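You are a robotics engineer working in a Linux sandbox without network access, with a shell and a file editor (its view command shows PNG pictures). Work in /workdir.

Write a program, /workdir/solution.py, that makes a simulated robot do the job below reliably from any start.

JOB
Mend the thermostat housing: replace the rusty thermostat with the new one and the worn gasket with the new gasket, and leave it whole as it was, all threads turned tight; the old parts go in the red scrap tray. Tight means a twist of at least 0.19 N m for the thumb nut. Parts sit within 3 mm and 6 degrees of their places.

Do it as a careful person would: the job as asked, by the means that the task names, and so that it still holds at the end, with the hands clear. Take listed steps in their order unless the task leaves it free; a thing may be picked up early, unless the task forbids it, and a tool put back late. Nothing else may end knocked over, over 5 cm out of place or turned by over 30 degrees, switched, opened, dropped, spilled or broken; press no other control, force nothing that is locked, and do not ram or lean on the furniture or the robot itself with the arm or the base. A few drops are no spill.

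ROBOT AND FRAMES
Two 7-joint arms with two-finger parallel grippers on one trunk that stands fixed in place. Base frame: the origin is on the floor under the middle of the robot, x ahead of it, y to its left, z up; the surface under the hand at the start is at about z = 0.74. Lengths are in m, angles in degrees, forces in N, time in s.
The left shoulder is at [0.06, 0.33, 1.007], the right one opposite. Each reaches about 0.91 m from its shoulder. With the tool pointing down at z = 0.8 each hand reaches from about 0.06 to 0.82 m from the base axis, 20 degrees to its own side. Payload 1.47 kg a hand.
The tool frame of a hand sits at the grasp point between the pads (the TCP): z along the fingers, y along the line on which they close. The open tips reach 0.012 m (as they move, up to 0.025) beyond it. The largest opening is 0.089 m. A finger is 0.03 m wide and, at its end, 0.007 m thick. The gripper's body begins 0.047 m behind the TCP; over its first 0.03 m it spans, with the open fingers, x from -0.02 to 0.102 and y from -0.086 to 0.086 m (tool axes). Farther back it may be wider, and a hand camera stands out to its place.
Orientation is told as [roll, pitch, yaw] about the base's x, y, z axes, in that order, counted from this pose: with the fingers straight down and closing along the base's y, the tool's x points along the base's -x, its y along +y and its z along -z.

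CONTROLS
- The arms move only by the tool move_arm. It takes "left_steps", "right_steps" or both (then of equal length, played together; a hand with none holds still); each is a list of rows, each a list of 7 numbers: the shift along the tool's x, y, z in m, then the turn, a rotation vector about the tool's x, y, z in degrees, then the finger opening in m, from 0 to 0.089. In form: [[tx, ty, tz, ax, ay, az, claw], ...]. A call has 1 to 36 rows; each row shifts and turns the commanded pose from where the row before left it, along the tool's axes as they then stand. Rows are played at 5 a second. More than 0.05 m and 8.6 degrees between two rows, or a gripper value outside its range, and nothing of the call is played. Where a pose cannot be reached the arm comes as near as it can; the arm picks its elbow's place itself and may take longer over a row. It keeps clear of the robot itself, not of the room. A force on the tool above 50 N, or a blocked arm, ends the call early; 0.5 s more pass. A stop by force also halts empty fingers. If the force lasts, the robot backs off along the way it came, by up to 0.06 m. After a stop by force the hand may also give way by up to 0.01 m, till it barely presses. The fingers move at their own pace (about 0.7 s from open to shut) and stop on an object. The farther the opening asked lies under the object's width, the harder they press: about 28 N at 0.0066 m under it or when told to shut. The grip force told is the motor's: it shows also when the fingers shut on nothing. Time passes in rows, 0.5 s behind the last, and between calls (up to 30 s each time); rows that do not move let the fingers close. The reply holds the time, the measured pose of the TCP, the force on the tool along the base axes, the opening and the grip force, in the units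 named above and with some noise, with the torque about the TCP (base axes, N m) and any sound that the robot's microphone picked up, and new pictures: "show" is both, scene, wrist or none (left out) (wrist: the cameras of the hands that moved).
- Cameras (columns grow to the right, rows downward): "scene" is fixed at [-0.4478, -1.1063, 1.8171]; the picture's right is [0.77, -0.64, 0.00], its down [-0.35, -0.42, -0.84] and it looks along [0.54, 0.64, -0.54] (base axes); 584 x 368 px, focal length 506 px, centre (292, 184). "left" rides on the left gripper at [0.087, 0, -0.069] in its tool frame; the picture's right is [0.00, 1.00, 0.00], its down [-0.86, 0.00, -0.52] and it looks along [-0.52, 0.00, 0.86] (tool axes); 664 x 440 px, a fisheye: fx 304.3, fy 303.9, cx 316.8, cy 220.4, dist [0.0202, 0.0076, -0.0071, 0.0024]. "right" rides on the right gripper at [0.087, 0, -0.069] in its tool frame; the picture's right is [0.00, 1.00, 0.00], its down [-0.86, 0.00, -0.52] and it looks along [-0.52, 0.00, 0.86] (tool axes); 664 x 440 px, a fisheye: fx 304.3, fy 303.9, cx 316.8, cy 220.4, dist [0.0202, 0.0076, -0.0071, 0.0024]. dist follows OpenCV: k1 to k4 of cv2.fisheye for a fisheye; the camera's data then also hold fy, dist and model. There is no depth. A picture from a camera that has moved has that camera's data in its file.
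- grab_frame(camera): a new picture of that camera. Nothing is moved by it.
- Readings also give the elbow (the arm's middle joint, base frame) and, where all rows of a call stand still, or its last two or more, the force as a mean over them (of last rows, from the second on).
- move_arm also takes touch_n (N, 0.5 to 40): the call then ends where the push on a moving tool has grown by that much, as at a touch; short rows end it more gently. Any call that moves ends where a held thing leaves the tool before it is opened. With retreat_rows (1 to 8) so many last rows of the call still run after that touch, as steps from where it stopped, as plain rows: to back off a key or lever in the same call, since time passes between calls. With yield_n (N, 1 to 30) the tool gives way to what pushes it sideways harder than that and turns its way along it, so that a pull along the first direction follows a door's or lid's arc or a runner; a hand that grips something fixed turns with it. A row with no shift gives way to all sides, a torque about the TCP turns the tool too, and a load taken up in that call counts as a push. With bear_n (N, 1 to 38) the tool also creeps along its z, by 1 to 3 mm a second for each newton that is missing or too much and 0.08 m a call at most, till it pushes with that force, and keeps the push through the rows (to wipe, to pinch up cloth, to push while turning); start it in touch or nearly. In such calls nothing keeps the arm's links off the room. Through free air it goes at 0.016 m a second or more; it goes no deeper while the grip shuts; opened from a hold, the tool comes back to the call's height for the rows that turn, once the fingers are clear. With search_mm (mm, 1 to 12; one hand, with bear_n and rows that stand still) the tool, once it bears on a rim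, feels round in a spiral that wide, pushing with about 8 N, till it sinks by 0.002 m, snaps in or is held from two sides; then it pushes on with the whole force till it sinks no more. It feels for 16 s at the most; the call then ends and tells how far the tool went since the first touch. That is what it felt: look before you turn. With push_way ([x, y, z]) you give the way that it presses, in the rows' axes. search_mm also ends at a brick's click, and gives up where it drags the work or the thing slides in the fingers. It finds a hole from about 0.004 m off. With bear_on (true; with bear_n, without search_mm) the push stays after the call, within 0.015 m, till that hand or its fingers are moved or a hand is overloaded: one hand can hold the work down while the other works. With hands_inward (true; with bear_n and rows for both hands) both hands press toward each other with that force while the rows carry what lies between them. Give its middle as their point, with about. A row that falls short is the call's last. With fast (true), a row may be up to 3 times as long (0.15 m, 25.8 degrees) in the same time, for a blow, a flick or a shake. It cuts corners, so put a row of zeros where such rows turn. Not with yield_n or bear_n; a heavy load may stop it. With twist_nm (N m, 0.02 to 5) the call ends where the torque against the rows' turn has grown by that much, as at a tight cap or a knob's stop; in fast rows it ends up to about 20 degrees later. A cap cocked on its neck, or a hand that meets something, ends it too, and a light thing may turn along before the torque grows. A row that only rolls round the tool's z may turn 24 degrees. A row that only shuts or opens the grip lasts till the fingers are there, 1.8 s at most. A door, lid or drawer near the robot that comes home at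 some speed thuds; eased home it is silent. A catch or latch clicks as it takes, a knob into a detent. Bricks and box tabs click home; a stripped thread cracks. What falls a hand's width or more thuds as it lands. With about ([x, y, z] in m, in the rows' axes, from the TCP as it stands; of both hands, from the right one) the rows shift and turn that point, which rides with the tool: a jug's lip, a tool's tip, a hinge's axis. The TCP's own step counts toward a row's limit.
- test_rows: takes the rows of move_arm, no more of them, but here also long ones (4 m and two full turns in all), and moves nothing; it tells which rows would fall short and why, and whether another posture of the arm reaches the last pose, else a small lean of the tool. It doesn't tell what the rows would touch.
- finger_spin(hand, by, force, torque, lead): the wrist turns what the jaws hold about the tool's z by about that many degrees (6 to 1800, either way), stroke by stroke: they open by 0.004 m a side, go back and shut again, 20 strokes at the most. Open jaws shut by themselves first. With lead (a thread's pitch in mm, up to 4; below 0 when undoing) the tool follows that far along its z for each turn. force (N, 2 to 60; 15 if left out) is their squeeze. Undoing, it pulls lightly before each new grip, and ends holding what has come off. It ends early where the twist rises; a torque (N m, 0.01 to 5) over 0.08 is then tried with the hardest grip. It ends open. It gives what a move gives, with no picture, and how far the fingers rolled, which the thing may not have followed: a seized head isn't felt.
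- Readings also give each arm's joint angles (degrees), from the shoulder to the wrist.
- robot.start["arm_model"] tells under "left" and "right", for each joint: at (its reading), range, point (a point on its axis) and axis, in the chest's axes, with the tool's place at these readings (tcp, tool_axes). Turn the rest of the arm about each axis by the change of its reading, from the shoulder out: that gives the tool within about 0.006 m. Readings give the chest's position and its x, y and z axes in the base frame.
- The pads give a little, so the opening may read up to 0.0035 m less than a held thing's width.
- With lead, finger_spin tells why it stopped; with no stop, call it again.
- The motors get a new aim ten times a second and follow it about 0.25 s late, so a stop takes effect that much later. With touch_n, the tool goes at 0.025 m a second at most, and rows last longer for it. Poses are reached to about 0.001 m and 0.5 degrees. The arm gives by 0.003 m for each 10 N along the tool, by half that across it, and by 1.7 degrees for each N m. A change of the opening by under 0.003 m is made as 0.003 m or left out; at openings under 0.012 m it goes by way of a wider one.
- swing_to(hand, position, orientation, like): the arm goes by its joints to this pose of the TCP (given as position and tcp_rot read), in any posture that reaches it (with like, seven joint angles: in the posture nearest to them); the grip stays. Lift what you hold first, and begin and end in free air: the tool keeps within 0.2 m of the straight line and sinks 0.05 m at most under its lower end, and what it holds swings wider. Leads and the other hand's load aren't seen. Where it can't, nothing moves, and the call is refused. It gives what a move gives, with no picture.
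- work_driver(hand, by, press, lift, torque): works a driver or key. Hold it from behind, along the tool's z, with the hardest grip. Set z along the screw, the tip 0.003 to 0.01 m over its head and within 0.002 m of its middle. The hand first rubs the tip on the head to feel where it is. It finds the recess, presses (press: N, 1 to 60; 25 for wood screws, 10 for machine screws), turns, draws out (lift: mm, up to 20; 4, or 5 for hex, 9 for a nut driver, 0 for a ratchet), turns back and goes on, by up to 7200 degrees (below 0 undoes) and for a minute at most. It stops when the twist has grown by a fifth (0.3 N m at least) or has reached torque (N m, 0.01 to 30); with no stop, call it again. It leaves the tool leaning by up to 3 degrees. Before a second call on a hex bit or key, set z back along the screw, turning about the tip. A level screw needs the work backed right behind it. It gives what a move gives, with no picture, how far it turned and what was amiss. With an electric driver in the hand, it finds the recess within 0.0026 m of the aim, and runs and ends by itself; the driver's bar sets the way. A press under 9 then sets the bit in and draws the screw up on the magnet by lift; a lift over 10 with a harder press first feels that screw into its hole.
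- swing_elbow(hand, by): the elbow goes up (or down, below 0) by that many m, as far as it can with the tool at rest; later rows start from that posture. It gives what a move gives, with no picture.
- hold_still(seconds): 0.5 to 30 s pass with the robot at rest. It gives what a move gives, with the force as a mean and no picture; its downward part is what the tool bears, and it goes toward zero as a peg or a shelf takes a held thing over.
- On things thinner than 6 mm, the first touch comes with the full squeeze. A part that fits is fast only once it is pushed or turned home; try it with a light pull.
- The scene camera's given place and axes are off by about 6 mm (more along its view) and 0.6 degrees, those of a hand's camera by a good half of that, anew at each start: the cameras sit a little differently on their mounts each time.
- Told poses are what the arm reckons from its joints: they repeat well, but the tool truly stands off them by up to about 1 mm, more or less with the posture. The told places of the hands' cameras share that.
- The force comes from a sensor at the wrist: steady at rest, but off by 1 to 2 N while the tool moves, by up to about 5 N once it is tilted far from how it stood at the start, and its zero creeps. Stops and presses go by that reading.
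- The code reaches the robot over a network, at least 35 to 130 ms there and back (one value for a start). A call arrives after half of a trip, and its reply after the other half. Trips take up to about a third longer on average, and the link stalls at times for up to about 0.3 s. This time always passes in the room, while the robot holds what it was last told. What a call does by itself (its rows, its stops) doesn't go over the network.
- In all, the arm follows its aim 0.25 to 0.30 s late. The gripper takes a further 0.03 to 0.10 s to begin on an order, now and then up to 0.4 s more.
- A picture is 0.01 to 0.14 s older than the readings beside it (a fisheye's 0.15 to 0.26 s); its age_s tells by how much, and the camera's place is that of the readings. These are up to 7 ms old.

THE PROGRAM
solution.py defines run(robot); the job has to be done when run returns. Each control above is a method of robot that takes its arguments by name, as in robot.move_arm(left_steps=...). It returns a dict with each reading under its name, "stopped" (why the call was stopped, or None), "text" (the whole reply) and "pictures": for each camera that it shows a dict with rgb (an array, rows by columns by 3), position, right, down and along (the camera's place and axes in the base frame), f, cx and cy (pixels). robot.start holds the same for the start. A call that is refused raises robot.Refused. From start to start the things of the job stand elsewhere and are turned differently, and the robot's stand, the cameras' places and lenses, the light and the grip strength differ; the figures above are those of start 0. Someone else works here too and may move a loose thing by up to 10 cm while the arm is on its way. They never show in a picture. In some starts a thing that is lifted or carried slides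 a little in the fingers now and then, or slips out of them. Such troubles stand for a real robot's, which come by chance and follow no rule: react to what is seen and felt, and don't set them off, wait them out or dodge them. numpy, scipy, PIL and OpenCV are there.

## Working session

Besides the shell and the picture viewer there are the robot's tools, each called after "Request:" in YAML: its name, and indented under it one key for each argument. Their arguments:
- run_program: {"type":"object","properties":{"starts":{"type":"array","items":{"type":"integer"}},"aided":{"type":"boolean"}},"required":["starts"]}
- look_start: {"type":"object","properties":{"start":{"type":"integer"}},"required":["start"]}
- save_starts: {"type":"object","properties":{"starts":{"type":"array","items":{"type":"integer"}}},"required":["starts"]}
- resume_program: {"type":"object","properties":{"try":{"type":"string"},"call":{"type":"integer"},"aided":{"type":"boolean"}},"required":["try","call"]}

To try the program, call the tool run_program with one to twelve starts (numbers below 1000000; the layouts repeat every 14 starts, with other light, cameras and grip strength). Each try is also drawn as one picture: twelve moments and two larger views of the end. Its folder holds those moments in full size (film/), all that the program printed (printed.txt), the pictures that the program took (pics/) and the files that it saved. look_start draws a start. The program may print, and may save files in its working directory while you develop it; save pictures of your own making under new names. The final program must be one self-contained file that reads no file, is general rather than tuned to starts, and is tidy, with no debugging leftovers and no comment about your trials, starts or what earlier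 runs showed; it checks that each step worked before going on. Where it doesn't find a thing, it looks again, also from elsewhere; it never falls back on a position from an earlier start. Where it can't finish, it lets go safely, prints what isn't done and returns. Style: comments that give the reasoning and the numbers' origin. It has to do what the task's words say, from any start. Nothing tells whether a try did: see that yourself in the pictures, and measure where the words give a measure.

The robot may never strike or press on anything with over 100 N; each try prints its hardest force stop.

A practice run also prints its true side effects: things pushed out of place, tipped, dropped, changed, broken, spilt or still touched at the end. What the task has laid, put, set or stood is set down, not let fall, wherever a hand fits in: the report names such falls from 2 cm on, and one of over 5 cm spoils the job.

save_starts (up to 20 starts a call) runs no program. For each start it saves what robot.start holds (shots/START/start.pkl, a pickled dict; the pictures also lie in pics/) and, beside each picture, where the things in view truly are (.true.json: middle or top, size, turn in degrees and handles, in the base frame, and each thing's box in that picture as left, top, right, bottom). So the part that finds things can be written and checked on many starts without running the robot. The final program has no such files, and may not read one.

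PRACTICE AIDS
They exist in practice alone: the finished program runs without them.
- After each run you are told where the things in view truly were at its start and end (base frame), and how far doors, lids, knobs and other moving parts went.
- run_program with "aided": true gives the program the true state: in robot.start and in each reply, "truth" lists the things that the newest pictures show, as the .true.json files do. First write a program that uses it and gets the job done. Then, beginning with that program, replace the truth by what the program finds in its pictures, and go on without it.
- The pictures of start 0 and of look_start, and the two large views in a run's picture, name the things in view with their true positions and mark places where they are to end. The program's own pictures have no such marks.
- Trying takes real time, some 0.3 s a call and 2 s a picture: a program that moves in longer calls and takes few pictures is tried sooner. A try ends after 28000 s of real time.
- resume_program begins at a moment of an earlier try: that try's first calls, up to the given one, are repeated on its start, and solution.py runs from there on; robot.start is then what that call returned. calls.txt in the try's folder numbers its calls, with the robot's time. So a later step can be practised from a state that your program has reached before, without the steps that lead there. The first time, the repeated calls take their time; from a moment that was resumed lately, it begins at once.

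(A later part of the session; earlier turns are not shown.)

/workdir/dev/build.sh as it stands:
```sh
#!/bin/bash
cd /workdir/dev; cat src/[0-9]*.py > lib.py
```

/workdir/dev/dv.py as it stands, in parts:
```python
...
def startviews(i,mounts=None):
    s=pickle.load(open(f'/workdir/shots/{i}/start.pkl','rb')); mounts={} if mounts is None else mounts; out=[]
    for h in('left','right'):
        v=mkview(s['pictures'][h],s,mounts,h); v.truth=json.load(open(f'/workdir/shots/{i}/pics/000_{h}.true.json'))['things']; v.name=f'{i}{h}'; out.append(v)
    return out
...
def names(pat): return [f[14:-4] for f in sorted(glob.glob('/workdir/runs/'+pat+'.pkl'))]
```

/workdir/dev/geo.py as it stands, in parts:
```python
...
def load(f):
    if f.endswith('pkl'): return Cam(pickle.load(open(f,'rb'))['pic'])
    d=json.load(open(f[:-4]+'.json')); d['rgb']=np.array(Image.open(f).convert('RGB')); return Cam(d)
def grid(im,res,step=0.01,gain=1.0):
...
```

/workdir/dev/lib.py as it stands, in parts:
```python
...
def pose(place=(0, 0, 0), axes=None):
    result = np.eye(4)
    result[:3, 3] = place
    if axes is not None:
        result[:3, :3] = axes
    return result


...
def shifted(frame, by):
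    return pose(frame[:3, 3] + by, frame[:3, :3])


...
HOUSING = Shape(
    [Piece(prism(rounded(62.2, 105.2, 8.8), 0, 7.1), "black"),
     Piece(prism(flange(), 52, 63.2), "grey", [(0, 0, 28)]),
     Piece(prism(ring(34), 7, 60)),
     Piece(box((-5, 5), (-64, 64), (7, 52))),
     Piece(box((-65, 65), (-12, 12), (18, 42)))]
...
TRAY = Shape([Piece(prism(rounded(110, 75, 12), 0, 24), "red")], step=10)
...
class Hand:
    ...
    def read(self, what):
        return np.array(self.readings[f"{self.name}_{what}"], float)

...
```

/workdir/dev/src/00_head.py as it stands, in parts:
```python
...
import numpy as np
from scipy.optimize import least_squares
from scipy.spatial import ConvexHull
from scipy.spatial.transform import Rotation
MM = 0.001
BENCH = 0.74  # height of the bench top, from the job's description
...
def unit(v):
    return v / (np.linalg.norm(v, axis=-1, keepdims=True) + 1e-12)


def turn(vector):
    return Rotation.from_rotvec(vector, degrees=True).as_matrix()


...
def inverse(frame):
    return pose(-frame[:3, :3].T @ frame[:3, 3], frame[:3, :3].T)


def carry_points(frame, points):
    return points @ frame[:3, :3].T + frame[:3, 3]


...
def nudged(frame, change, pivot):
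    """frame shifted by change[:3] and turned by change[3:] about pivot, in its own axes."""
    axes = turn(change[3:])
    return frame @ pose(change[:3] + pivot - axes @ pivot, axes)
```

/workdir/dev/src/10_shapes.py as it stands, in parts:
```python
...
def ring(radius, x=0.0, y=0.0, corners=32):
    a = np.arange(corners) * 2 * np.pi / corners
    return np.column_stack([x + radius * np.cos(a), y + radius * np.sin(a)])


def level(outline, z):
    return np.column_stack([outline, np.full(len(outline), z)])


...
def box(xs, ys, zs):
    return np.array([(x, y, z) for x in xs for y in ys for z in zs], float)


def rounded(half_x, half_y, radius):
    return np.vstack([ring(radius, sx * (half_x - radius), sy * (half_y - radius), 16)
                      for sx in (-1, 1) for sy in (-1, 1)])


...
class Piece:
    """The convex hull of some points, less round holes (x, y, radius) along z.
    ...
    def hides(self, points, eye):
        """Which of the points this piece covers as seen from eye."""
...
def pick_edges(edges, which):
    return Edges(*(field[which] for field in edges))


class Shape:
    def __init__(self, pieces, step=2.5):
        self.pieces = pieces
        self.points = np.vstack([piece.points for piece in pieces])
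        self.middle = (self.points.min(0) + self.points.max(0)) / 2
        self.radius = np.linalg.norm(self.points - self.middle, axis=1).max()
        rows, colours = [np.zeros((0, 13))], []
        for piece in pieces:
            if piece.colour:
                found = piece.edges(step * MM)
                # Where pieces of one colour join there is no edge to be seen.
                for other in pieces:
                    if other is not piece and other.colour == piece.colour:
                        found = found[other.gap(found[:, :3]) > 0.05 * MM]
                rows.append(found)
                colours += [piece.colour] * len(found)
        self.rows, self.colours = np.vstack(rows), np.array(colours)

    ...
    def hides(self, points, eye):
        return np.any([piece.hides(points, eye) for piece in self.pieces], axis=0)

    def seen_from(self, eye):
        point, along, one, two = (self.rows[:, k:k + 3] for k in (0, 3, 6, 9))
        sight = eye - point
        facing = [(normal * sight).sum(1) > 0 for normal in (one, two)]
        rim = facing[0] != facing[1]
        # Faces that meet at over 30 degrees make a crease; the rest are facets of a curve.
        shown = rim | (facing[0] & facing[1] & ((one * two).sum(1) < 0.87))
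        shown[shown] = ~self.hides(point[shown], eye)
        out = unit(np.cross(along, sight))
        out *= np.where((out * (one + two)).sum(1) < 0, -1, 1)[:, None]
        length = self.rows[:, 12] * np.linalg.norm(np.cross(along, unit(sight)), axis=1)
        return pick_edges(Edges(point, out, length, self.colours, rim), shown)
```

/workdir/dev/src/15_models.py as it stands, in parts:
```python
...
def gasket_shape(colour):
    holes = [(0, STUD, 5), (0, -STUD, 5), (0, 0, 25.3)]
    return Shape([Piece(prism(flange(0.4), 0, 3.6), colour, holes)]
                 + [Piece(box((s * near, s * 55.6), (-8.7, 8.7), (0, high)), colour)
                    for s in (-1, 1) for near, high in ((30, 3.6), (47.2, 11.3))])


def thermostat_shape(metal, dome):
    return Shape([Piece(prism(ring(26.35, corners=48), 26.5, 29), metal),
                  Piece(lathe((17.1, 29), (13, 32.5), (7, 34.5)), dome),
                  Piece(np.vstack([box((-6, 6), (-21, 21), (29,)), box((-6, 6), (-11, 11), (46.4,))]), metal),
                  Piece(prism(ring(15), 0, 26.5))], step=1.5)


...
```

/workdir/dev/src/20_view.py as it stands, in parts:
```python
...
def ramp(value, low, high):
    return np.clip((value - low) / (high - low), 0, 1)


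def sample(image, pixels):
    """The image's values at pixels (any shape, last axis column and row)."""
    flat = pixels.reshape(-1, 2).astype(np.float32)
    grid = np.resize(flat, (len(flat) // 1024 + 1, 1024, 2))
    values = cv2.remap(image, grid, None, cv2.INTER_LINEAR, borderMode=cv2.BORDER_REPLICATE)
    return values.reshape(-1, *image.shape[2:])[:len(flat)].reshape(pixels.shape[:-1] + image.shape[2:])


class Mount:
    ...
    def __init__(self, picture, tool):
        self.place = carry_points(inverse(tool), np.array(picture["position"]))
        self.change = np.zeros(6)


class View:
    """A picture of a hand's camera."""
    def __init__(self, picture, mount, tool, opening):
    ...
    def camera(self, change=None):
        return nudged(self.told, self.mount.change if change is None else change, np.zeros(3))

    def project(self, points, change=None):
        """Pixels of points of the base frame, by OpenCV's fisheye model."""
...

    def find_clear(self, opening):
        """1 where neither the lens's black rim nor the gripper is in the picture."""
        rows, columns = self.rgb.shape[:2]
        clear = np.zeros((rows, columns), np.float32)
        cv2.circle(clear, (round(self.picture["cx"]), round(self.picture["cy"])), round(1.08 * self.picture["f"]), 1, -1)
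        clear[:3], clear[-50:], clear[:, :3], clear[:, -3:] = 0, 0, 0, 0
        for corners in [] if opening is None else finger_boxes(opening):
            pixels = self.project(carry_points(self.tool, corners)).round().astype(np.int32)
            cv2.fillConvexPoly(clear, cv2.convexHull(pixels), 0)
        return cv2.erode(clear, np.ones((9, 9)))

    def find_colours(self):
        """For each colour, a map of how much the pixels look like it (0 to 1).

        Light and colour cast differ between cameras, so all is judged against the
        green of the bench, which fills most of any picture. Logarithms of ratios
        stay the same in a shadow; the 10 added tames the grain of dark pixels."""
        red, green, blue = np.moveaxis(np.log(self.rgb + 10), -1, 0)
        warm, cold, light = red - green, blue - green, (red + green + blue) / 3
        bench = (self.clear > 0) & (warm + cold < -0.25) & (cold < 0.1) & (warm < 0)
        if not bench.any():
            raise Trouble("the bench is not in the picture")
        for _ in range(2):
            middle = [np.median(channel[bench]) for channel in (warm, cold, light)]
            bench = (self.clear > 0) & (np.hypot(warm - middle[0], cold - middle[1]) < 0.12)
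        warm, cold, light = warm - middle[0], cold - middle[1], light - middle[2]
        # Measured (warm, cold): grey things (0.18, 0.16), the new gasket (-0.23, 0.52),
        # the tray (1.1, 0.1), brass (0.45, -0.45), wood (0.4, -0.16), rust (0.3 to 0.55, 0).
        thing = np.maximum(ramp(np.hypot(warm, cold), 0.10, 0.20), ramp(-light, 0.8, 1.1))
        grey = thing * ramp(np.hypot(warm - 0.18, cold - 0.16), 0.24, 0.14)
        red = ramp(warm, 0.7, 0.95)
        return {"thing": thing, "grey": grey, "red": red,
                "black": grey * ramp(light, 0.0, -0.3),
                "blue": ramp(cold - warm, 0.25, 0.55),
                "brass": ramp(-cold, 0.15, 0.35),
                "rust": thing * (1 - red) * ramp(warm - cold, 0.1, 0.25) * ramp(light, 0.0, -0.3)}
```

View /tmp/a.png

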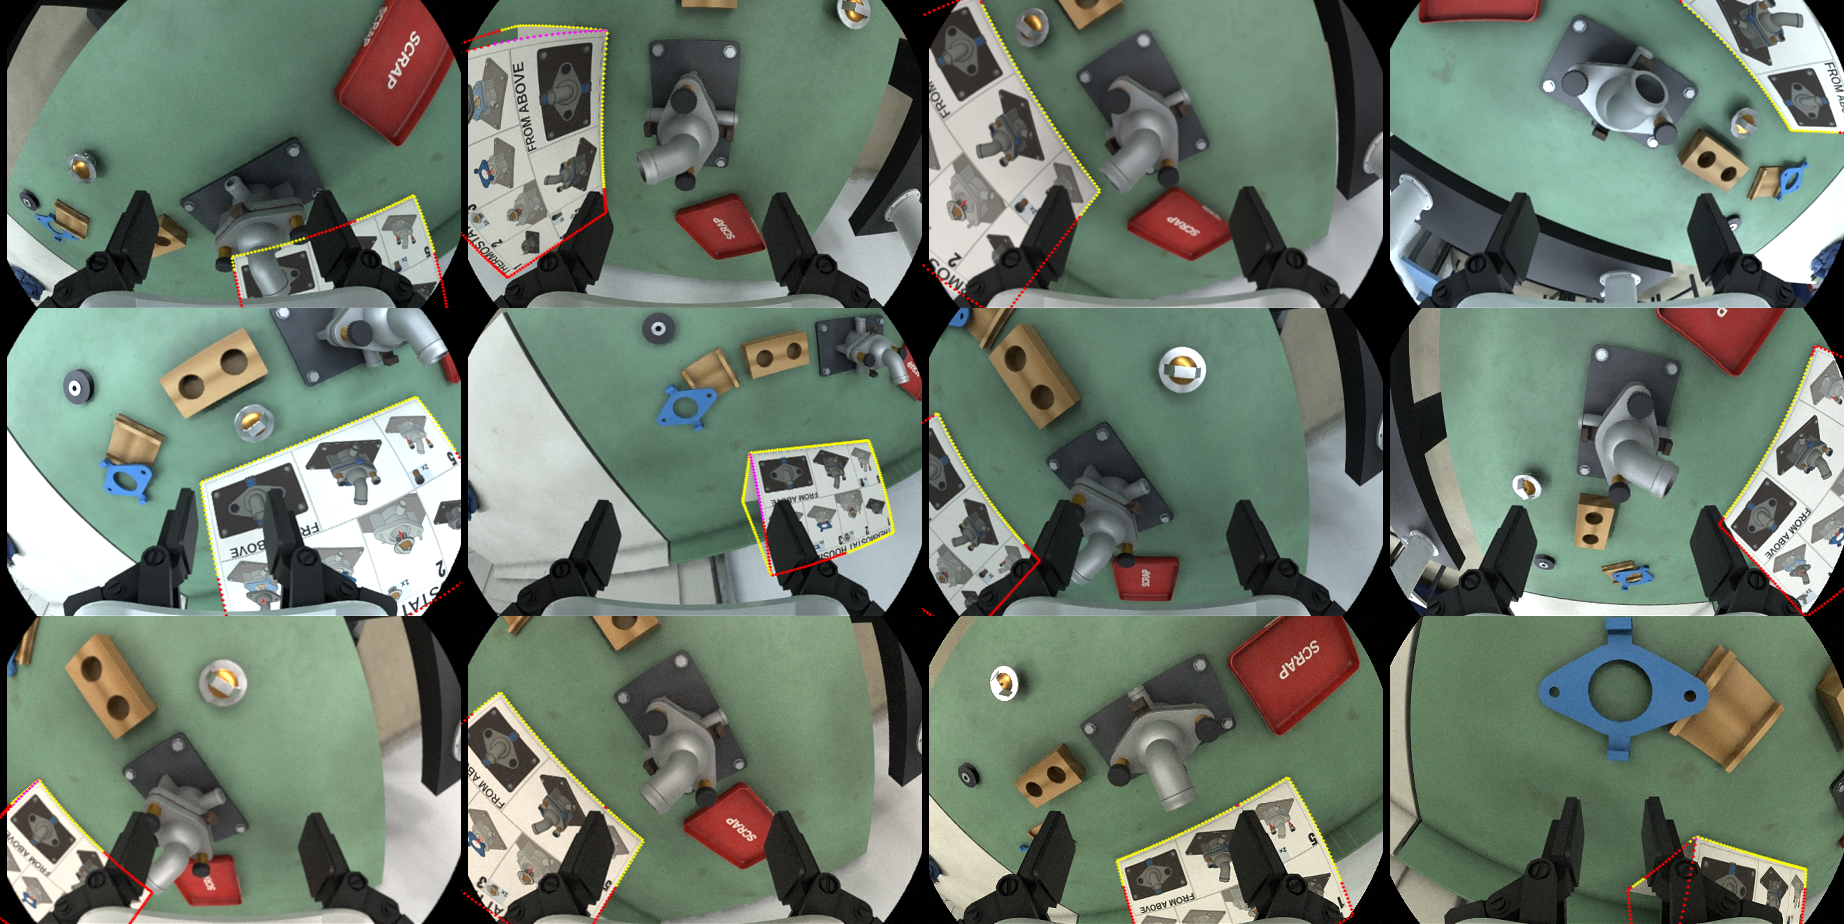

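```bash
cd /workdir/dev; python - <<'EOF'
s=open('src/15_models.py').read()
s=s[:s.index('TRAY = ')]+'''TRAY = Shape([Piece(np.vstack([level(rounded(107, 72, 12), 0), level(rounded(110, 75, 12), 23)]), "red")], step=8)
# The leaflet is a tent card that leans back; its origin is the middle of its front edge.
LEAFLET = Shape([Piece(np.vstack([box((0, 187), (-210, 210), (4,)), box((146,), (-210, 210), (262,))]),
                       "grey")], step=10)
'''
open('src/15_models.py','w').write(s)
EOF
cat > src/17_gripper.py <<'EOF'


def finger_tip(opening):
    """How far the tips reach beyond the TCP: 12 mm when open, 25 mm when shut, along an arc."""
    return np.interp(opening, (0, 0.02, 0.035, 0.06, 0.075, 0.089), (0.025, 0.025, 0.024, 0.0205, 0.017, 0.012))


def finger_boxes(opening):
    """Corners of the fingers and their links in the tool frame."""
    tip, half = finger_tip(opening) / MM, opening / 2 / MM
    # From the tip back: half width, thickness, and the stretch that has them.
    stretches = ((15, 7, 0, 18), (15, 11, 18, 38), (19, 19, 38, 55), (19, 34, 55, 72))
    return [box((-x, x), (side * half, side * (half + thick)), (tip - near, tip - far)) * MM
            for side in (-1, 1) for x, thick, near, far in stretches]


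def open_fingers():
    """The outline of the wide open fingers: blade, pad, and the links that hide the rest."""
    pieces = []
    for s in (-1, 1):
        pieces += [Piece(box((-16.06, 16.06), (s * 45, s * 51.35), (10, -26)), "black"),
                   Piece(box((-13.77, 13.77), (s * 44, s * 45), (10.55, -26)), "black"),
                   Piece(box((-20, 20), (s * 50, s * 64), (-4, -60))),
                   Piece(box((-20, 20), (s * 43, s * 64), (-23, -60)))]
    return Shape(pieces, step=1, creases=False)


FINGERS = open_fingers()
EOF
python - <<'EOF'
s=open('/workdir/dev/src/10_shapes.py').read()
s=s.replace('''    def __init__(self, pieces, step=2.5):
        self.pieces = pieces
''','''    def __init__(self, pieces, step=2.5, creases=True):
        self.pieces, self.creases = pieces, creases
''')
s=s.replace("shown = rim | (facing[0] & facing[1] & ((one * two).sum(1) < 0.87))","shown = rim | (facing[0] & facing[1] & ((one * two).sum(1) < 0.87) & self.creases)")
open('/workdir/dev/src/10_shapes.py','w').write(s)
EOF
cat > src/25_fit.py <<'EOF'


# ---------------------------------------------------------------------------
# Finding a shape in pictures
# ---------------------------------------------------------------------------

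RANDOM = np.random.default_rng(0)


def spread_of(across, up, tilt, yaw):
    """How far off a pose may be (mm, mm, degrees, degrees), as three shifts and three turns."""
    return np.array([across * MM, across * MM, up * MM, tilt, tilt, yaw]) + 1e-9


def hidden(points, view, covers):
    """Which points lie behind one of covers, a list of (shape, frame)."""
    result = np.zeros(len(points), bool)
    for shape, frame in covers:
        back = inverse(frame)
        result |= shape.hides(carry_points(back, points), carry_points(back, view.camera()[:3, 3]))
    return result


def visible_edges(shape, frame, view, covers=(), most=400):
    edges = shape.seen_from(carry_points(inverse(frame), view.camera()[:3, 3]))
    shown = np.flatnonzero(~hidden(carry_points(frame, edges.point), view, covers))
    return pick_edges(edges, RANDOM.permutation(shown)[:most])


def likeness(view, edges, frames, across):
    """For each of frames, how well the picture shows the edges there (at best near 1).

    It compares the places that lie `across` to either side of each edge: the inner
    one should have the piece's colour, the outer one not, and at least they should
    differ. Each colour counts alike, so that a small brass sleeve is missed as much
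    as a big black head."""
    if not len(edges.point):
        return np.zeros(len(frames))
    step = max(across, 1.5 * view.pixel_size(carry_points(frames[0], edges.point[0])))
    inner, outer = (view.project((edges.point + side * step * edges.out) @ frames[:, :3, :3].transpose(0, 2, 1)
                                 + frames[:, None, :3, 3]) for side in (-1, 1))
    weight = sample(view.clear, (inner + outer) / 2) * edges.length
    differ = ramp(np.linalg.norm(sample(view.tone, inner) - sample(view.tone, outer), axis=-1), 0.3, 2)

    def mean(values, which):
        # What is mostly out of sight counts for less.
        return (values * weight[:, which]).sum(1) / np.maximum(weight[:, which].sum(1), 0.5 * edges.length[which].sum())

    scores = []
    for colour in sorted(set(edges.colour[edges.rim])):
        which = edges.rim & (edges.colour == colour)
        inside, outside = (sample(view.colours[colour], pixels[:, which]) for pixels in (inner, outer))
        scores.append(mean(inside * (1 - outside), which))
    return 0.7 * np.mean(scores or [0], axis=0) + 0.3 * mean(differ, slice(None))


def scan(shape, colour, rests, view, middle, reach, covers=(), most=4):
    """The likeliest poses of a shape within reach of middle, by trying a whole grid.

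    rests are the poses that it may have at the origin of the bench."""
    step = shape.radius / 7
    line = np.arange(-reach, reach + step, step)
    spots = np.stack(np.meshgrid(line + middle[0], line + middle[1], [BENCH]), -1).reshape(-1, 3)
    height = Z * np.mean([carry_points(rest, shape.middle)[2] for rest in rests])
    # Only spots are tried that show the colour and have some bare bench round them.
    for name, probes, share in ((colour, level(np.vstack([ring(0.25, corners=5), ring(0.55, corners=9)]), 0), 0.1),
                                ("bench", level(ring(1.15, corners=12), 0), 0.2)):
        pixels = view.project(spots[:, None] + probes * shape.radius + height * (name == colour))
        spots = spots[(sample(view.colours[name], pixels) * sample(view.clear, pixels)).mean(1) > share]
    spots = spots[~hidden(spots + height, view, covers)]
    # Within a tile the shape is seen from much the same side, so its edges are worked out once.
    tiles = np.floor(spots[:, :2] / max(0.15, 2 * shape.radius)) @ (1, 1000)
    found = []
    for tile in np.unique(tiles):
        for rest in rests:
            frames = np.tile(rest, ((tiles == tile).sum(), 1, 1))
            frames[:, :3, 3] += spots[tiles == tile]
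            edges = visible_edges(shape, frames[len(frames) // 2], view, most=80)
            score = likeness(view, edges, frames, 0.6 * step)
            found += [(score[k], frames[k]) for k in np.argsort(-score)[:3]]
    best = []
    for _, frame in sorted(found, key=lambda pair: -pair[0]):
        apart = [np.linalg.norm(carry_points(frame - other, shape.points), axis=1).mean() for other in best]
        if len(best) < most and min(apart, default=1) > 0.4 * shape.radius:
            best.append(frame)
    return best


def settle(shape, frame, views, spread, covers=(), rounds=10):
    """The pose near frame that looks best, by a random search that narrows down."""
    edges = [visible_edges(shape, frame, view, covers, 160) for view in views]
    middle, scatter = np.zeros(6), np.eye(6)
    for _ in range(rounds):
        tries = RANDOM.multivariate_normal(middle, scatter, 200)
        tries[0] = middle
        changes = tries * spread
        frames = np.tile(np.eye(4), (len(tries), 1, 1))
        frames[:, :3, :3] = turn(changes[:, 3:])
        frames[:, :3, 3] = changes[:, :3] + shape.middle - frames[:, :3, :3] @ shape.middle
        across = min(np.std(changes[:, :3], axis=0).max() / 2, shape.radius / 12)
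        score = np.mean([likeness(v, e, frame @ frames, across) for v, e in zip(views, edges)], axis=0)
        best = tries[np.argsort(0.003 * (tries ** 2).sum(1) - score)[:20]]
        middle, scatter = best.mean(0), 0.3 * scatter + np.cov(best.T)
    return nudged(frame, middle * spread, shape.middle)


Match = namedtuple("Match", "point pixel normal weight length")


def match_edges(shape, frame, view, covers, reach):
    """Look up to reach pixels to both sides of each edge for the true one."""
    edges = visible_edges(shape, frame, view, covers)
    pixels = view.project(carry_points(frame, edges.point))
    normal = view.project(carry_points(frame, edges.point + 0.2 * MM * edges.out)) - pixels
    length = edges.length * np.linalg.norm(normal, axis=1) / (0.2 * MM)
    normal = unit(normal)
    offsets = np.arange(-reach - 1, reach + 1.1, 0.5)
    line = pixels[:, None] + offsets[:, None] * normal[:, None]
    tangent = normal[:, None, ::-1] * (1, -1)
    profile = np.mean([sample(view.light, line + k * tangent) for k in (-1, 0, 1)], axis=0)
    # Scaled so that a step counts as it would in view.tone.
    profile *= 0.23 * (profile.mean(1, keepdims=True) + 1) ** -0.77
    slope = np.linalg.norm(profile[:, 2:] - profile[:, :-2], axis=2)
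    offsets, rows = offsets[2:-2], np.arange(len(pixels))
    peaks = slope[:, 1:-1] * (slope[:, 1:-1] >= np.maximum(slope[:, :-2], slope[:, 2:]))
    # Of two edges, the nearer is taken unless the other is much sharper.
    at = np.argmax(np.sqrt(peaks) * np.exp(-(offsets / reach) ** 2), axis=1)
    before, top, after = (slope[rows, at + k] for k in range(3))
    offset = offsets[at] + 0.25 * np.clip((after - before) / (2 * top - before - after + 1e-6), -1, 1)
    found = pixels + offset[:, None] * normal
    # A crease within 4 pixels of a rim would be mistaken for it.
    apart = pixels[:, None] - pixels[edges.rim]
    crowded = (np.abs((apart * normal[:, None]).sum(2)) < 4) & (np.linalg.norm(apart, axis=2) < 7)
    usable = np.minimum(length, 6) * (sample(view.clear, found) > 0.99) * (edges.rim | ~crowded.any(1))
    return Match(edges.point, found, normal, usable * ramp(peaks[rows, at], 0.15, 0.6), usable)


# quality is the share of the edges that lie within a pixel of a true one, and
# likeness how well the colours agree.
Fit = namedtuple("Fit", "frame quality likeness")
# The cameras are off by a good half of 6 mm and 0.6 degrees, more along their view.
MOUNT_SPREAD = spread_of(2, 5, 0.25, 0.25)


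def refine(shape, frame, views, spread, covers=(), reaches=(3, 2, 1.5), finger_views=()):
    """Fit the edges to a fraction of a pixel.

    With finger_views, pictures of the open fingers, the camera's mount is fitted too."""
    mount = finger_views[0].mount if finger_views else None
    unknown = np.concatenate([np.zeros(6), mount.change / MOUNT_SPREAD if mount else []])

    def sightings(values):
        if mount:
            mount.change = values[6:] * MOUNT_SPREAD
        where = nudged(frame, values[:6] * spread, shape.middle)
        return [(shape, where, view, covers) for view in views] + [(FINGERS, v.tool, v, ()) for v in finger_views]

    def misses(values):
        return np.concatenate([((view.project(carry_points(where, match.point)) - match.pixel) * match.normal).sum(1)
                               for (_, where, view, _), match in zip(sightings(values), matches)])

    for reach in reaches:
        matches = [match_edges(*sighting, reach) for sighting in sightings(unknown)]
        weight = np.concatenate([match.weight for match in matches])
        miss = misses(unknown)
        rates = np.array([(misses(unknown + nudge) - miss) / 0.001 for nudge in 0.001 * np.eye(len(unknown))]).T
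        step = np.zeros(len(unknown))
        for _ in range(4):
            # Neighbouring errors are alike, so 20 pixels of edge count as one measurement
            # good to 0.3 pixels. A stray match counts less the farther off it is.
            trust = weight / 20 / 0.3 ** 2 / (1 + ((miss + rates @ step) / (0.5 * reach)) ** 2) ** 2
            step = -np.linalg.solve((rates.T * trust) @ rates + np.eye(len(step)), (rates.T * trust) @ miss + unknown)
        unknown = unknown + step
    quality = (weight * (np.abs(misses(unknown)) < 1)).sum() / (sum(match.length.sum() for match in matches) + 20)
    fitted = nudged(frame, unknown[:6] * spread, shape.middle)
    alike = [likeness(view, visible_edges(shape, fitted, view, covers), fitted[None], MM)[0] for view in views]
    return Fit(fitted, quality, max(alike, default=0))


def align_camera(view):
    """Correct a camera's mount by where it shows its own open fingers; gives the fit's quality."""
    view.mount.change = np.zeros(6)
    seen = settle(FINGERS, view.tool, [view], spread_of(4, 6, 0, 0), rounds=14)
    view.mount.change[:3] = view.told[:3, :3].T @ (view.tool - seen)[:3, 3]
    return refine(FINGERS, view.tool, [], spread_of(0, 0, 0, 0), reaches=(4, 3, 2, 1.5), finger_views=[view]).quality
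EOF
python - <<'EOF'
s=open('/workdir/dev/src/20_view.py').read()
s=s.replace('''    def find_clear(self''','''    def pixel_size(self, point):
        return np.linalg.norm(point - self.told[:3, 3]) / self.picture["f"]

    def find_clear(self''')
s=s.replace('''return {"thing": thing, "grey"''','''return {"bench": 1 - thing, "grey"''')
open('/workdir/dev/src/20_view.py','w').write(s)
s=open('/workdir/dev/src/00_head.py').read()
s=s.replace("from scipy.optimize import least_squares\n","")
open('/workdir/dev/src/00_head.py','w').write(s)
EOF
./build.sh; cat > t11.py <<'EOF'
from dv import *
MC=pickle.load(open('mounts.pkl','rb')); S6=[1e3,1e3,1e3,1,1,1]
for i in range(14):
    for v in startviews(i):
        t0=time.time(); u=View(v.picture,v.mount,v.tool,None); q=align_camera(u)
        e=''
        if i in MC:
            T=inverse(v.camera(MC[i][v.h])); C=v.camera(); e=[(carry_points(T,carry_points(v.tool,Z*z))-carry_points(inverse(C),carry_points(v.tool,Z*z)))*1e3 for z in(0.02,0.1,0.25)]
        print(v.name,'%.2f'%q,v.mount.change*S6,*e,'%.2f'%(time.time()-t0))
EOF
python t11.py
```

```text
0left 0.89 [-2.57  1.2   0.27 -0.09  0.15 -0.01] [-0.16  0.03 -0.03] [-0.58 -0.1  -0.11] [-1.38 -0.35 -0.27] 0.11
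0right 0.89 [ 1.16  0.63  2.01 -0.03  0.05 -0.28] [-0.16  0.05  0.26] [-0.25  0.05  0.25] [-0.43  0.05  0.25] 0.11
1left 0.88 [-0.04 -0.02 -3.18 -0.01  0.09 -0.01] 0.11
1right 0.93 [1.02 1.72 1.34 0.02 0.1  0.01] 0.19
2left 0.91 [ 0.42 -2.77 -3.22  0.13  0.08  0.04] 0.11
2right 0.95 [-1.78  1.43  2.02 -0.02 -0.21 -0.03] 0.10
3left 0.94 [ 0.4  -0.94  5.18  0.04  0.01 -0.49] 0.11
3right 0.90 [-0.06 -2.7   1.22  0.07  0.07 -0.11] 0.10
4left 0.94 [ 0.21  0.82 -4.51 -0.06  0.05 -0.06] 0.10
4right 0.92 [ 0.9  -0.71  9.14  0.05  0.15  0.09] 0.10
5left 0.94 [-1.16  3.75  4.11 -0.2  -0.06 -0.27] [-0.25 -0.35 -0.17] [-0.19 -0.88 -0.5 ] [-0.09 -1.88 -1.11] 0.10
5right 0.94 [-0.82  0.08  1.34  0.07 -0.07 -0.24] [-0.07 -0.51  0.28] [-0.22 -0.41  0.35] [-0.5  -0.22  0.46] 0.11
6left 0.93 [-1.99  0.97 -0.07 -0.09 -0.11  0.19] [-0.29 -0.1   0.23] [-0.07 -0.36  0.07] [ 0.34 -0.84 -0.22] 0.11
6right 0.94 [-1.87  0.07 -2.2   0.02 -0.14 -0.08] [-0.33 -0.14  0.04] [-0.44 -0.29 -0.06] [-0.67 -0.59 -0.24] 0.10
7left 0.95 [-0.88 -1.25  6.21  0.09  0.03 -0.1 ] [-0.27  0.21  0.08] [-0.25  0.64  0.34] [-0.22  1.44  0.82] 0.10
7right 0.91 [ 1.12 -2.45 -3.43  0.08  0.04 -0.26] [-0.06  0.08 -0.07] [-0.28  0.05 -0.09] [-0.69  0.01 -0.12] 0.10
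8left 0.94 [ 0.31 -0.74  3.38  0.01  0.13  0.06] [-0.12 -0.34  0.24] [-0.04 -0.64  0.06] [ 0.1  -1.2  -0.28] 0.11
8right 0.94 [-0.27  0.18  6.21  0.11 -0.04  0.23] [-0.16 -0.11  0.27] [-0.09 -0.08  0.28] [ 0.04 -0.03  0.31] 0.14
9left 0.93 [-0.11  1.78 -3.72 -0.06 -0.02 -0.01] [-0.48  0.06 -0.23] [-0.49  0.02 -0.26] [-0.52 -0.06 -0.3 ] 0.11
9right 0.95 [-2.23 -0.31 -7.8  -0.02 -0.03 -0.15] [-0.29  0.32 -0.33] [-0.67  0.42 -0.27] [-1.37  0.61 -0.16] 0.10
10left 0.95 [-1.98 -0.6  -0.1   0.04  0.14  0.31] [-0.29 -0.17  0.12] [-0.43 -0.19  0.11] [-0.7  -0.23  0.09] 0.13
10right 0.95 [-0.93  1.03 -4.98 -0.02  0.02  0.01] [0.26 0.04 0.33] [0.15 0.15 0.39] [-0.04  0.35  0.51] 0.10
11left 0.93 [ 0.33  0.85 -8.   -0.09  0.15  0.09] [-0.23 -0.02 -0.05] [-0.07 -0.27 -0.2 ] [ 0.23 -0.74 -0.48] 0.10
11right 0.85 [ 1.96 -1.43  6.48  0.06  0.17  0.12] [0.05 0.09 0.05] [-0.2  -0.01 -0.02] [-0.68 -0.2  -0.14] 0.10
12left 0.91 [ 1.57 -0.48  1.15 -0.04  0.19  0.21] [-0.51  0.47 -0.86] [-0.51  0.27 -0.98] [-0.5  -0.11 -1.21] 0.14
12right 0.94 [ 3.85 -1.24  0.17  0.01  0.17  0.25] [-0.17 -0.08  0.18] [-0.11 -0.25  0.08] [ 0.01 -0.57 -0.11] 0.11
13left 0.94 [-0.54  2.54 -0.92 -0.14  0.05  0.09] [-0.16 -0.23  0.26] [-0.08 -0.42  0.14] [ 0.08 -0.79 -0.08] 0.11
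13right 0.83 [-3.48 -1.83  5.86  0.14 -0.13 -0.01] [-0.09 -0.1   0.51] [-0.03 -0.07  0.53] [ 0.07 -0.03  0.55] 0.10
```

```bash
cd /workdir/dev; cat >> dv.py <<'EOF'
def alltruth(i):
    T={}
    for c in('scene','left','right'):
        for t in json.load(open(f'/workdir/shots/{i}/pics/000_{c}.true.json'))['things']:
            if 'centre' in t or 'top' in t: T[t['name']]=t
    for n in names(f'01[23]_start{i%14}/*'):
        for t in pickle.load(open('/workdir/runs/'+n+'.pkl','rb'))['truth'] or []:
            if 'centre' in t or 'top' in t: T.setdefault(t['name'],t)
    return T
def calibrated_start(i):
    out=[]
    for v in startviews(i):
        align_camera(View(v.picture,v.mount,v.tool,None)); u=View(v.picture,v.mount,v.tool,0.089); u.name=v.name; u.truth=v.truth; u.h=v.h; out.append(u)
    return out
EOF
cat > t12.py <<'EOF'
from dv import *
def yaws(a,b,step=8): return [pose(axes=turn(Z*y)) for y in np.arange(a,b,step)]
G=gasket_shape('blue'); TH=thermostat_shape('grey','brass')
for i in range(14):
    T=alltruth(i); vs=calibrated_start(i); print('start',i)
    for name,sh,col,rests,sp in(('worn gasket',HOUSING,'black',yaws(0,180),spread_of(8,0,0,5)),('thermostat leaflet',LEAFLET,'grey',yaws(-60,61),spread_of(20,0,0,5)),('red scrap tray',TRAY,'red',yaws(0,180),spread_of(8,0,0,5)),
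            ('new gasket',G,'blue',[shifted(r,Z*0.006) for r in yaws(0,180,10)],spread_of(5,6,8,6)),('new thermostat',TH,'brass',yaws(0,180,30),spread_of(3,0,0,20))):
        t=T[name]; c=np.array(t.get('centre',t.get('top'))); t0=time.time(); res=[]
        for v in vs:
            for fr in scan(sh,col,rests,v,(0.65,0),0.7):
                f=refine(sh,settle(sh,fr,[v],sp),[v],sp); res.append((f.quality,f.likeness,v.h[0],np.linalg.norm((carry_points(f.frame,sh.middle)-c)[:2])*1e3))
        res.sort(key=lambda r:-r[0]*r[1])
        print('  %-18s %.1fs'%(name,time.time()-t0),' | '.join('%.2f %.2f %s %.0f'%r for r in res[:5]))
EOF
python t12.py
```

```text
start 0
  worn gasket        3.7s 0.71 0.42 r 0 | 0.70 0.42 r 1 | 0.69 0.40 l 4 | 0.68 0.40 l 4 | 0.44 0.28 l 63
  thermostat leaflet 1.4s 0.84 0.61 l 7 | 0.80 0.51 r 2 | 0.55 0.47 l 86 | 0.48 0.50 l 157 | 0.32 0.42 r 705
  red scrap tray     1.1s 0.83 0.80 r 1 | 0.82 0.70 r 1 | 0.82 0.64 l 4 | 0.50 0.38 l 44 | 0.43 0.41 l 8
  new gasket         2.0s 0.87 0.91 r 3 | 0.84 0.92 r 1 | 0.76 0.79 l 5 | 0.52 0.52 l 9 | 0.50 0.54 l 6
  new thermostat     2.2s 0.75 0.75 l 4 | 0.75 0.74 l 4 | 0.69 0.71 r 1 | 0.69 0.70 r 1 | 0.69 0.70 r 1
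start 1
  worn gasket        4.8s 0.71 0.35 r 2 | 0.67 0.36 r 2 | 0.59 0.37 l 3 | 0.61 0.31 l 3 | 0.46 0.25 r 55
  thermostat leaflet 1.5s 0.90 0.53 r 4 | 0.90 0.52 r 4 | 0.84 0.55 l 8 | 0.38 0.31 l 123 | 0.41 0.19 r 686
  red scrap tray     1.0s 0.86 0.66 l 4 | 0.79 0.64 r 4 | 0.80 0.57 r 4 | 0.46 0.35 l 47 | 0.45 0.35 l 45
  new gasket         1.6s 0.81 0.74 l 10 | 0.81 0.74 r 5 | 0.79 0.72 l 4 | 0.47 0.59 l 8 | 0.47 0.57 l 4
  new thermostat     2.8s 0.72 0.62 r 2 | 0.62 0.71 l 5 | 0.62 0.72 l 5 | 0.66 0.62 r 1 | 0.67 0.53 r 2
start 2
  worn gasket        5.3s 0.69 0.47 r 3 | 0.68 0.47 r 3 | 0.67 0.45 l 2 | 0.67 0.45 l 2 | 0.59 0.39 l 722
  thermostat leaflet 2.0s 0.92 0.82 l 1 | 0.57 0.83 l 1 | 0.54 0.39 r 117 | 0.34 0.49 l 854 | 0.38 0.36 r 875
  red scrap tray     1.3s 0.84 0.85 l 1 | 0.84 0.85 l 1 | 0.76 0.60 r 54 | 0.76 0.59 r 54 | 0.70 0.59 r 7
  new gasket         1.3s 0.87 0.82 l 6 | 0.87 0.81 l 6 | 0.68 0.54 r 3 | 0.67 0.54 r 3 | 0.41 0.57 l 11
  new thermostat     1.8s 0.69 0.60 r 2 | 0.63 0.65 l 1 | 0.64 0.64 l 1 | 0.62 0.65 l 1 | 0.59 0.55 r 2
start 3
  worn gasket        5.2s 0.65 0.39 l 1 | 0.61 0.41 r 1 | 0.61 0.40 r 1 | 0.63 0.37 l 1 | 0.47 0.36 r 427
  thermostat leaflet 2.7s 0.92 0.80 r 4 | 0.80 0.47 l 8 | 0.65 0.56 l 674 | 0.39 0.43 r 134 | 0.28 0.26 r 51
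  red scrap tray     1.9s 0.95 0.84 l 2 | 0.95 0.81 r 3 | 0.95 0.81 l 2 | 0.95 0.79 r 3 | 0.44 0.36 l 50
  new gasket         2.0s 0.93 0.87 r 2 | 0.88 0.83 l 5 | 0.46 0.49 l 1 | 0.43 0.47 l 11 | 0.40 0.45 l 2
  new thermostat     1.7s 0.77 0.81 r 2 | 0.77 0.80 r 2 | 0.67 0.60 r 2 | 0.36 0.32 l 141 | 0.31 0.34 l 60
start 4
  worn gasket        3.9s 0.68 0.45 r 3 | 0.68 0.39 r 3 | 0.67 0.34 l 0 | 0.68 0.32 l 0 | 0.48 0.39 l 288
  thermostat leaflet 1.6s 0.77 0.67 r 6 | 0.83 0.57 l 2 | 0.51 0.55 r 157 | 0.35 0.28 l 109 | 0.27 0.34 l 117
  red scrap tray     1.4s 0.88 0.78 r 5 | 0.87 0.74 r 5 | 0.86 0.73 l 1 | 0.87 0.72 r 5 | 0.87 0.71 l 1
  new gasket         1.7s 0.90 0.86 r 3 | 0.84 0.79 l 2 | 0.44 0.50 l 9 | 0.46 0.45 l 10 | 0.43 0.34 l 16
  new thermostat     1.8s 0.80 0.69 r 3 | 0.80 0.68 r 3 | 0.69 0.64 l 1 | 0.67 0.56 r 3 | 0.58 0.56 l 1
start 5
  worn gasket        4.7s 0.59 0.38 r 1 | 0.58 0.38 r 1 | 0.55 0.34 l 3 | 0.55 0.33 l 3 | 0.40 0.31 l 428
  thermostat leaflet 1.6s 0.90 0.83 r 2 | 0.68 0.79 l 7 | 0.47 0.55 l 5 | 0.38 0.41 r 188 | 0.42 0.37 l 209
  red scrap tray     1.0s 0.80 0.76 r 1 | 0.81 0.71 r 1 | 0.81 0.68 r 1 | 0.92 0.56 l 4 | 0.93 0.56 l 4
  new gasket         1.4s 0.84 0.81 r 7 | 0.84 0.81 r 7 | 0.81 0.76 l 3 | 0.82 0.73 l 10 | 0.80 0.73 l 6
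  new thermostat     1.7s 0.72 0.78 r 1 | 0.71 0.76 r 1 | 0.71 0.71 r 1 | 0.77 0.63 l 4 | 0.72 0.64 l 4
start 6
  worn gasket        4.1s 0.64 0.40 r 1 | 0.62 0.40 r 2 | 0.66 0.34 l 3 | 0.64 0.32 l 3 | 0.43 0.28 r 58
  thermostat leaflet 1.4s 0.80 0.66 r 5 | 0.88 0.47 l 9 | 0.36 0.41 r 144 | 0.35 0.25 r 33 | 0.33 0.17 l 361
  red scrap tray     0.8s 0.92 0.88 r 2 | 0.92 0.75 r 2 | 0.90 0.68 l 4 | 0.90 0.67 l 4 | 0.55 0.43 r 50
  new gasket         1.7s 0.86 0.80 r 3 | 0.87 0.79 r 4 | 0.82 0.75 l 3 | 0.83 0.71 l 4 | 0.46 0.49 r 0
  new thermostat     1.9s 0.67 0.63 l 3 | 0.67 0.62 l 3 | 0.52 0.56 l 3 | 0.50 0.56 r 2 | 0.48 0.49 r 2
start 7
  worn gasket        5.9s 0.64 0.46 l 5 | 0.64 0.44 l 5 | 0.69 0.38 r 2 | 0.69 0.36 r 2 | 0.43 0.45 l 453
  thermostat leaflet 1.9s 0.78 0.80 l 6 | 0.86 0.41 r 4 | 0.39 0.41 l 835 | 0.38 0.29 l 359 | 0.28 0.30 l 304
  red scrap tray     1.6s 0.86 0.76 l 7 | 0.85 0.60 r 3 | 0.85 0.58 r 3 | 0.44 0.46 l 61 | 0.44 0.45 l 64
  new gasket         2.1s 0.85 0.84 l 17 | 0.84 0.85 l 17 | 0.86 0.81 r 7 | 0.58 0.60 l 16 | 0.53 0.58 l 12
  new thermostat     1.4s 0.70 0.65 l 4 | 0.69 0.64 l 3 | 0.70 0.61 r 2 | 0.65 0.58 r 2 | 0.62 0.59 l 3
start 8
  worn gasket        3.3s 0.69 0.43 r 2 | 0.68 0.42 r 2 | 0.65 0.31 l 2 | 0.60 0.33 l 2 | 0.48 0.40 l 307
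  thermostat leaflet 1.3s 0.91 0.59 r 4 | 0.79 0.41 l 8 | 0.79 0.38 l 8 | 0.41 0.29 r 302 | 0.45 0.19 l 332
  red scrap tray     1.1s 0.86 0.84 r 4 | 0.86 0.76 r 4 | 0.89 0.71 l 3 | 0.51 0.40 r 75 | 0.47 0.34 l 48
  new gasket         2.1s 0.87 0.80 l 7 | 0.64 0.43 r 4 | 0.49 0.52 l 1 | 0.47 0.51 l 2 | 0.43 0.52 l 6
  new thermostat     2.4s 0.71 0.79 l 2 | 0.71 0.78 l 2 | 0.72 0.77 r 2 | 0.72 0.77 r 2 | 0.71 0.76 r 1
start 9
  worn gasket        7.8s 0.66 0.40 l 0 | 0.67 0.39 l 0 | 0.63 0.36 r 2 | 0.67 0.34 r 2 | 0.47 0.41 r 476
  thermostat leaflet 1.8s 0.90 0.55 r 3 | 0.89 0.52 l 4 | 0.54 0.19 r 824 | 0.35 0.19 l 379 | 0.23 0.15 r 353
  red scrap tray     1.1s 0.81 0.75 l 1 | 0.81 0.72 l 1 | 0.73 0.69 r 3 | 0.43 0.44 r 87 | 0.37 0.36 l 56
  new gasket         1.7s 0.88 0.75 r 4 | 0.88 0.73 r 4 | 0.81 0.73 l 4 | 0.74 0.76 l 3 | 0.53 0.45 l 3
  new thermostat     1.7s 0.71 0.69 l 1 | 0.70 0.69 l 1 | 0.60 0.64 l 2 | 0.58 0.60 r 1 | 0.58 0.59 r 1
start 10
  worn gasket        5.3s 0.77 0.47 r 1 | 0.76 0.44 r 1 | 0.67 0.44 l 2 | 0.65 0.42 l 2 | 0.51 0.41 r 439
  thermostat leaflet 1.6s 0.89 0.59 r 3 | 0.77 0.49 l 5 | 0.47 0.40 r 779 | 0.47 0.34 l 283 | 0.48 0.33 r 751
  red scrap tray     0.9s 0.94 0.86 r 1 | 0.94 0.84 r 1 | 0.94 0.81 r 1 | 0.85 0.79 l 3 | 0.85 0.78 l 3
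  new gasket         1.3s 0.89 0.84 r 9 | 0.89 0.84 r 10 | 0.88 0.84 l 14 | 0.89 0.82 r 9 | 0.52 0.49 r 8
  new thermostat     1.3s 0.78 0.60 r 1 | 0.71 0.57 r 1 | 0.50 0.42 l 299 | 0.54 0.37 l 302 | 0.45 0.41 l 305
start 11
  worn gasket        4.9s 0.67 0.40 l 3 | 0.66 0.39 l 3 | 0.64 0.40 r 3 | 0.62 0.40 r 3 | 0.41 0.29 r 394
  thermostat leaflet 2.2s 0.90 0.87 r 6 | 0.70 0.53 l 7 | 0.55 0.38 r 735 | 0.56 0.31 l 731 | 0.53 0.20 r 715
  red scrap tray     1.9s 0.85 0.87 r 3 | 0.85 0.85 r 3 | 0.84 0.78 r 3 | 0.91 0.70 l 3 | 0.49 0.53 l 2
  new gasket         2.2s 0.91 0.85 r 7 | 0.91 0.85 r 7 | 0.87 0.80 l 9 | 0.85 0.80 l 10 | 0.51 0.48 l 2
  new thermostat     1.7s 0.65 0.63 l 2 | 0.65 0.62 l 2 | 0.61 0.62 r 2 | 0.61 0.61 r 2 | 0.49 0.55 r 2
start 12
  worn gasket        4.1s 0.68 0.42 l 2 | 0.65 0.43 l 2 | 0.72 0.38 r 3 | 0.73 0.37 r 2 | 0.51 0.38 r 59
  thermostat leaflet 1.4s 0.70 0.54 l 5 | 0.86 0.38 r 7 | 0.54 0.30 r 735 | 0.40 0.23 l 322 | 0.27 0.31 l 172
  red scrap tray     1.1s 0.93 0.84 r 3 | 0.94 0.79 r 3 | 0.94 0.71 r 3 | 0.94 0.69 r 3 | 0.84 0.72 l 3
  new gasket         1.1s 0.81 0.79 l 5 | 0.73 0.74 r 3 | 0.53 0.57 l 13 | 0.53 0.51 r 3 | 0.47 0.47 l 71
  new thermostat     2.1s 0.67 0.73 l 1 | 0.65 0.72 l 1 | 0.63 0.66 r 2 | 0.63 0.65 r 2 | 0.59 0.62 r 2
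start 13
  worn gasket        5.9s 0.75 0.42 r 1 | 0.74 0.39 r 1 | 0.64 0.33 l 3 | 0.62 0.33 l 2 | 0.49 0.28 r 60
  thermostat leaflet 1.8s 0.87 0.71 r 4 | 0.87 0.68 l 5 | 0.33 0.32 r 136 | 0.33 0.30 r 66 | 0.31 0.29 r 23
  red scrap tray     0.8s 0.81 0.81 r 2 | 0.82 0.79 r 2 | 0.81 0.79 r 2 | 0.89 0.58 l 3 | 0.50 0.33 l 33
  new gasket         1.2s 0.91 0.84 r 7 | 0.92 0.82 r 3 | 0.83 0.74 l 8 | 0.41 0.49 l 9 | 0.42 0.47 l 11
  new thermostat     1.6s 0.74 0.68 r 1 | 0.59 0.66 l 2 | 0.58 0.66 l 2 | 0.59 0.60 r 2 | 0.48 0.58 l 3
```

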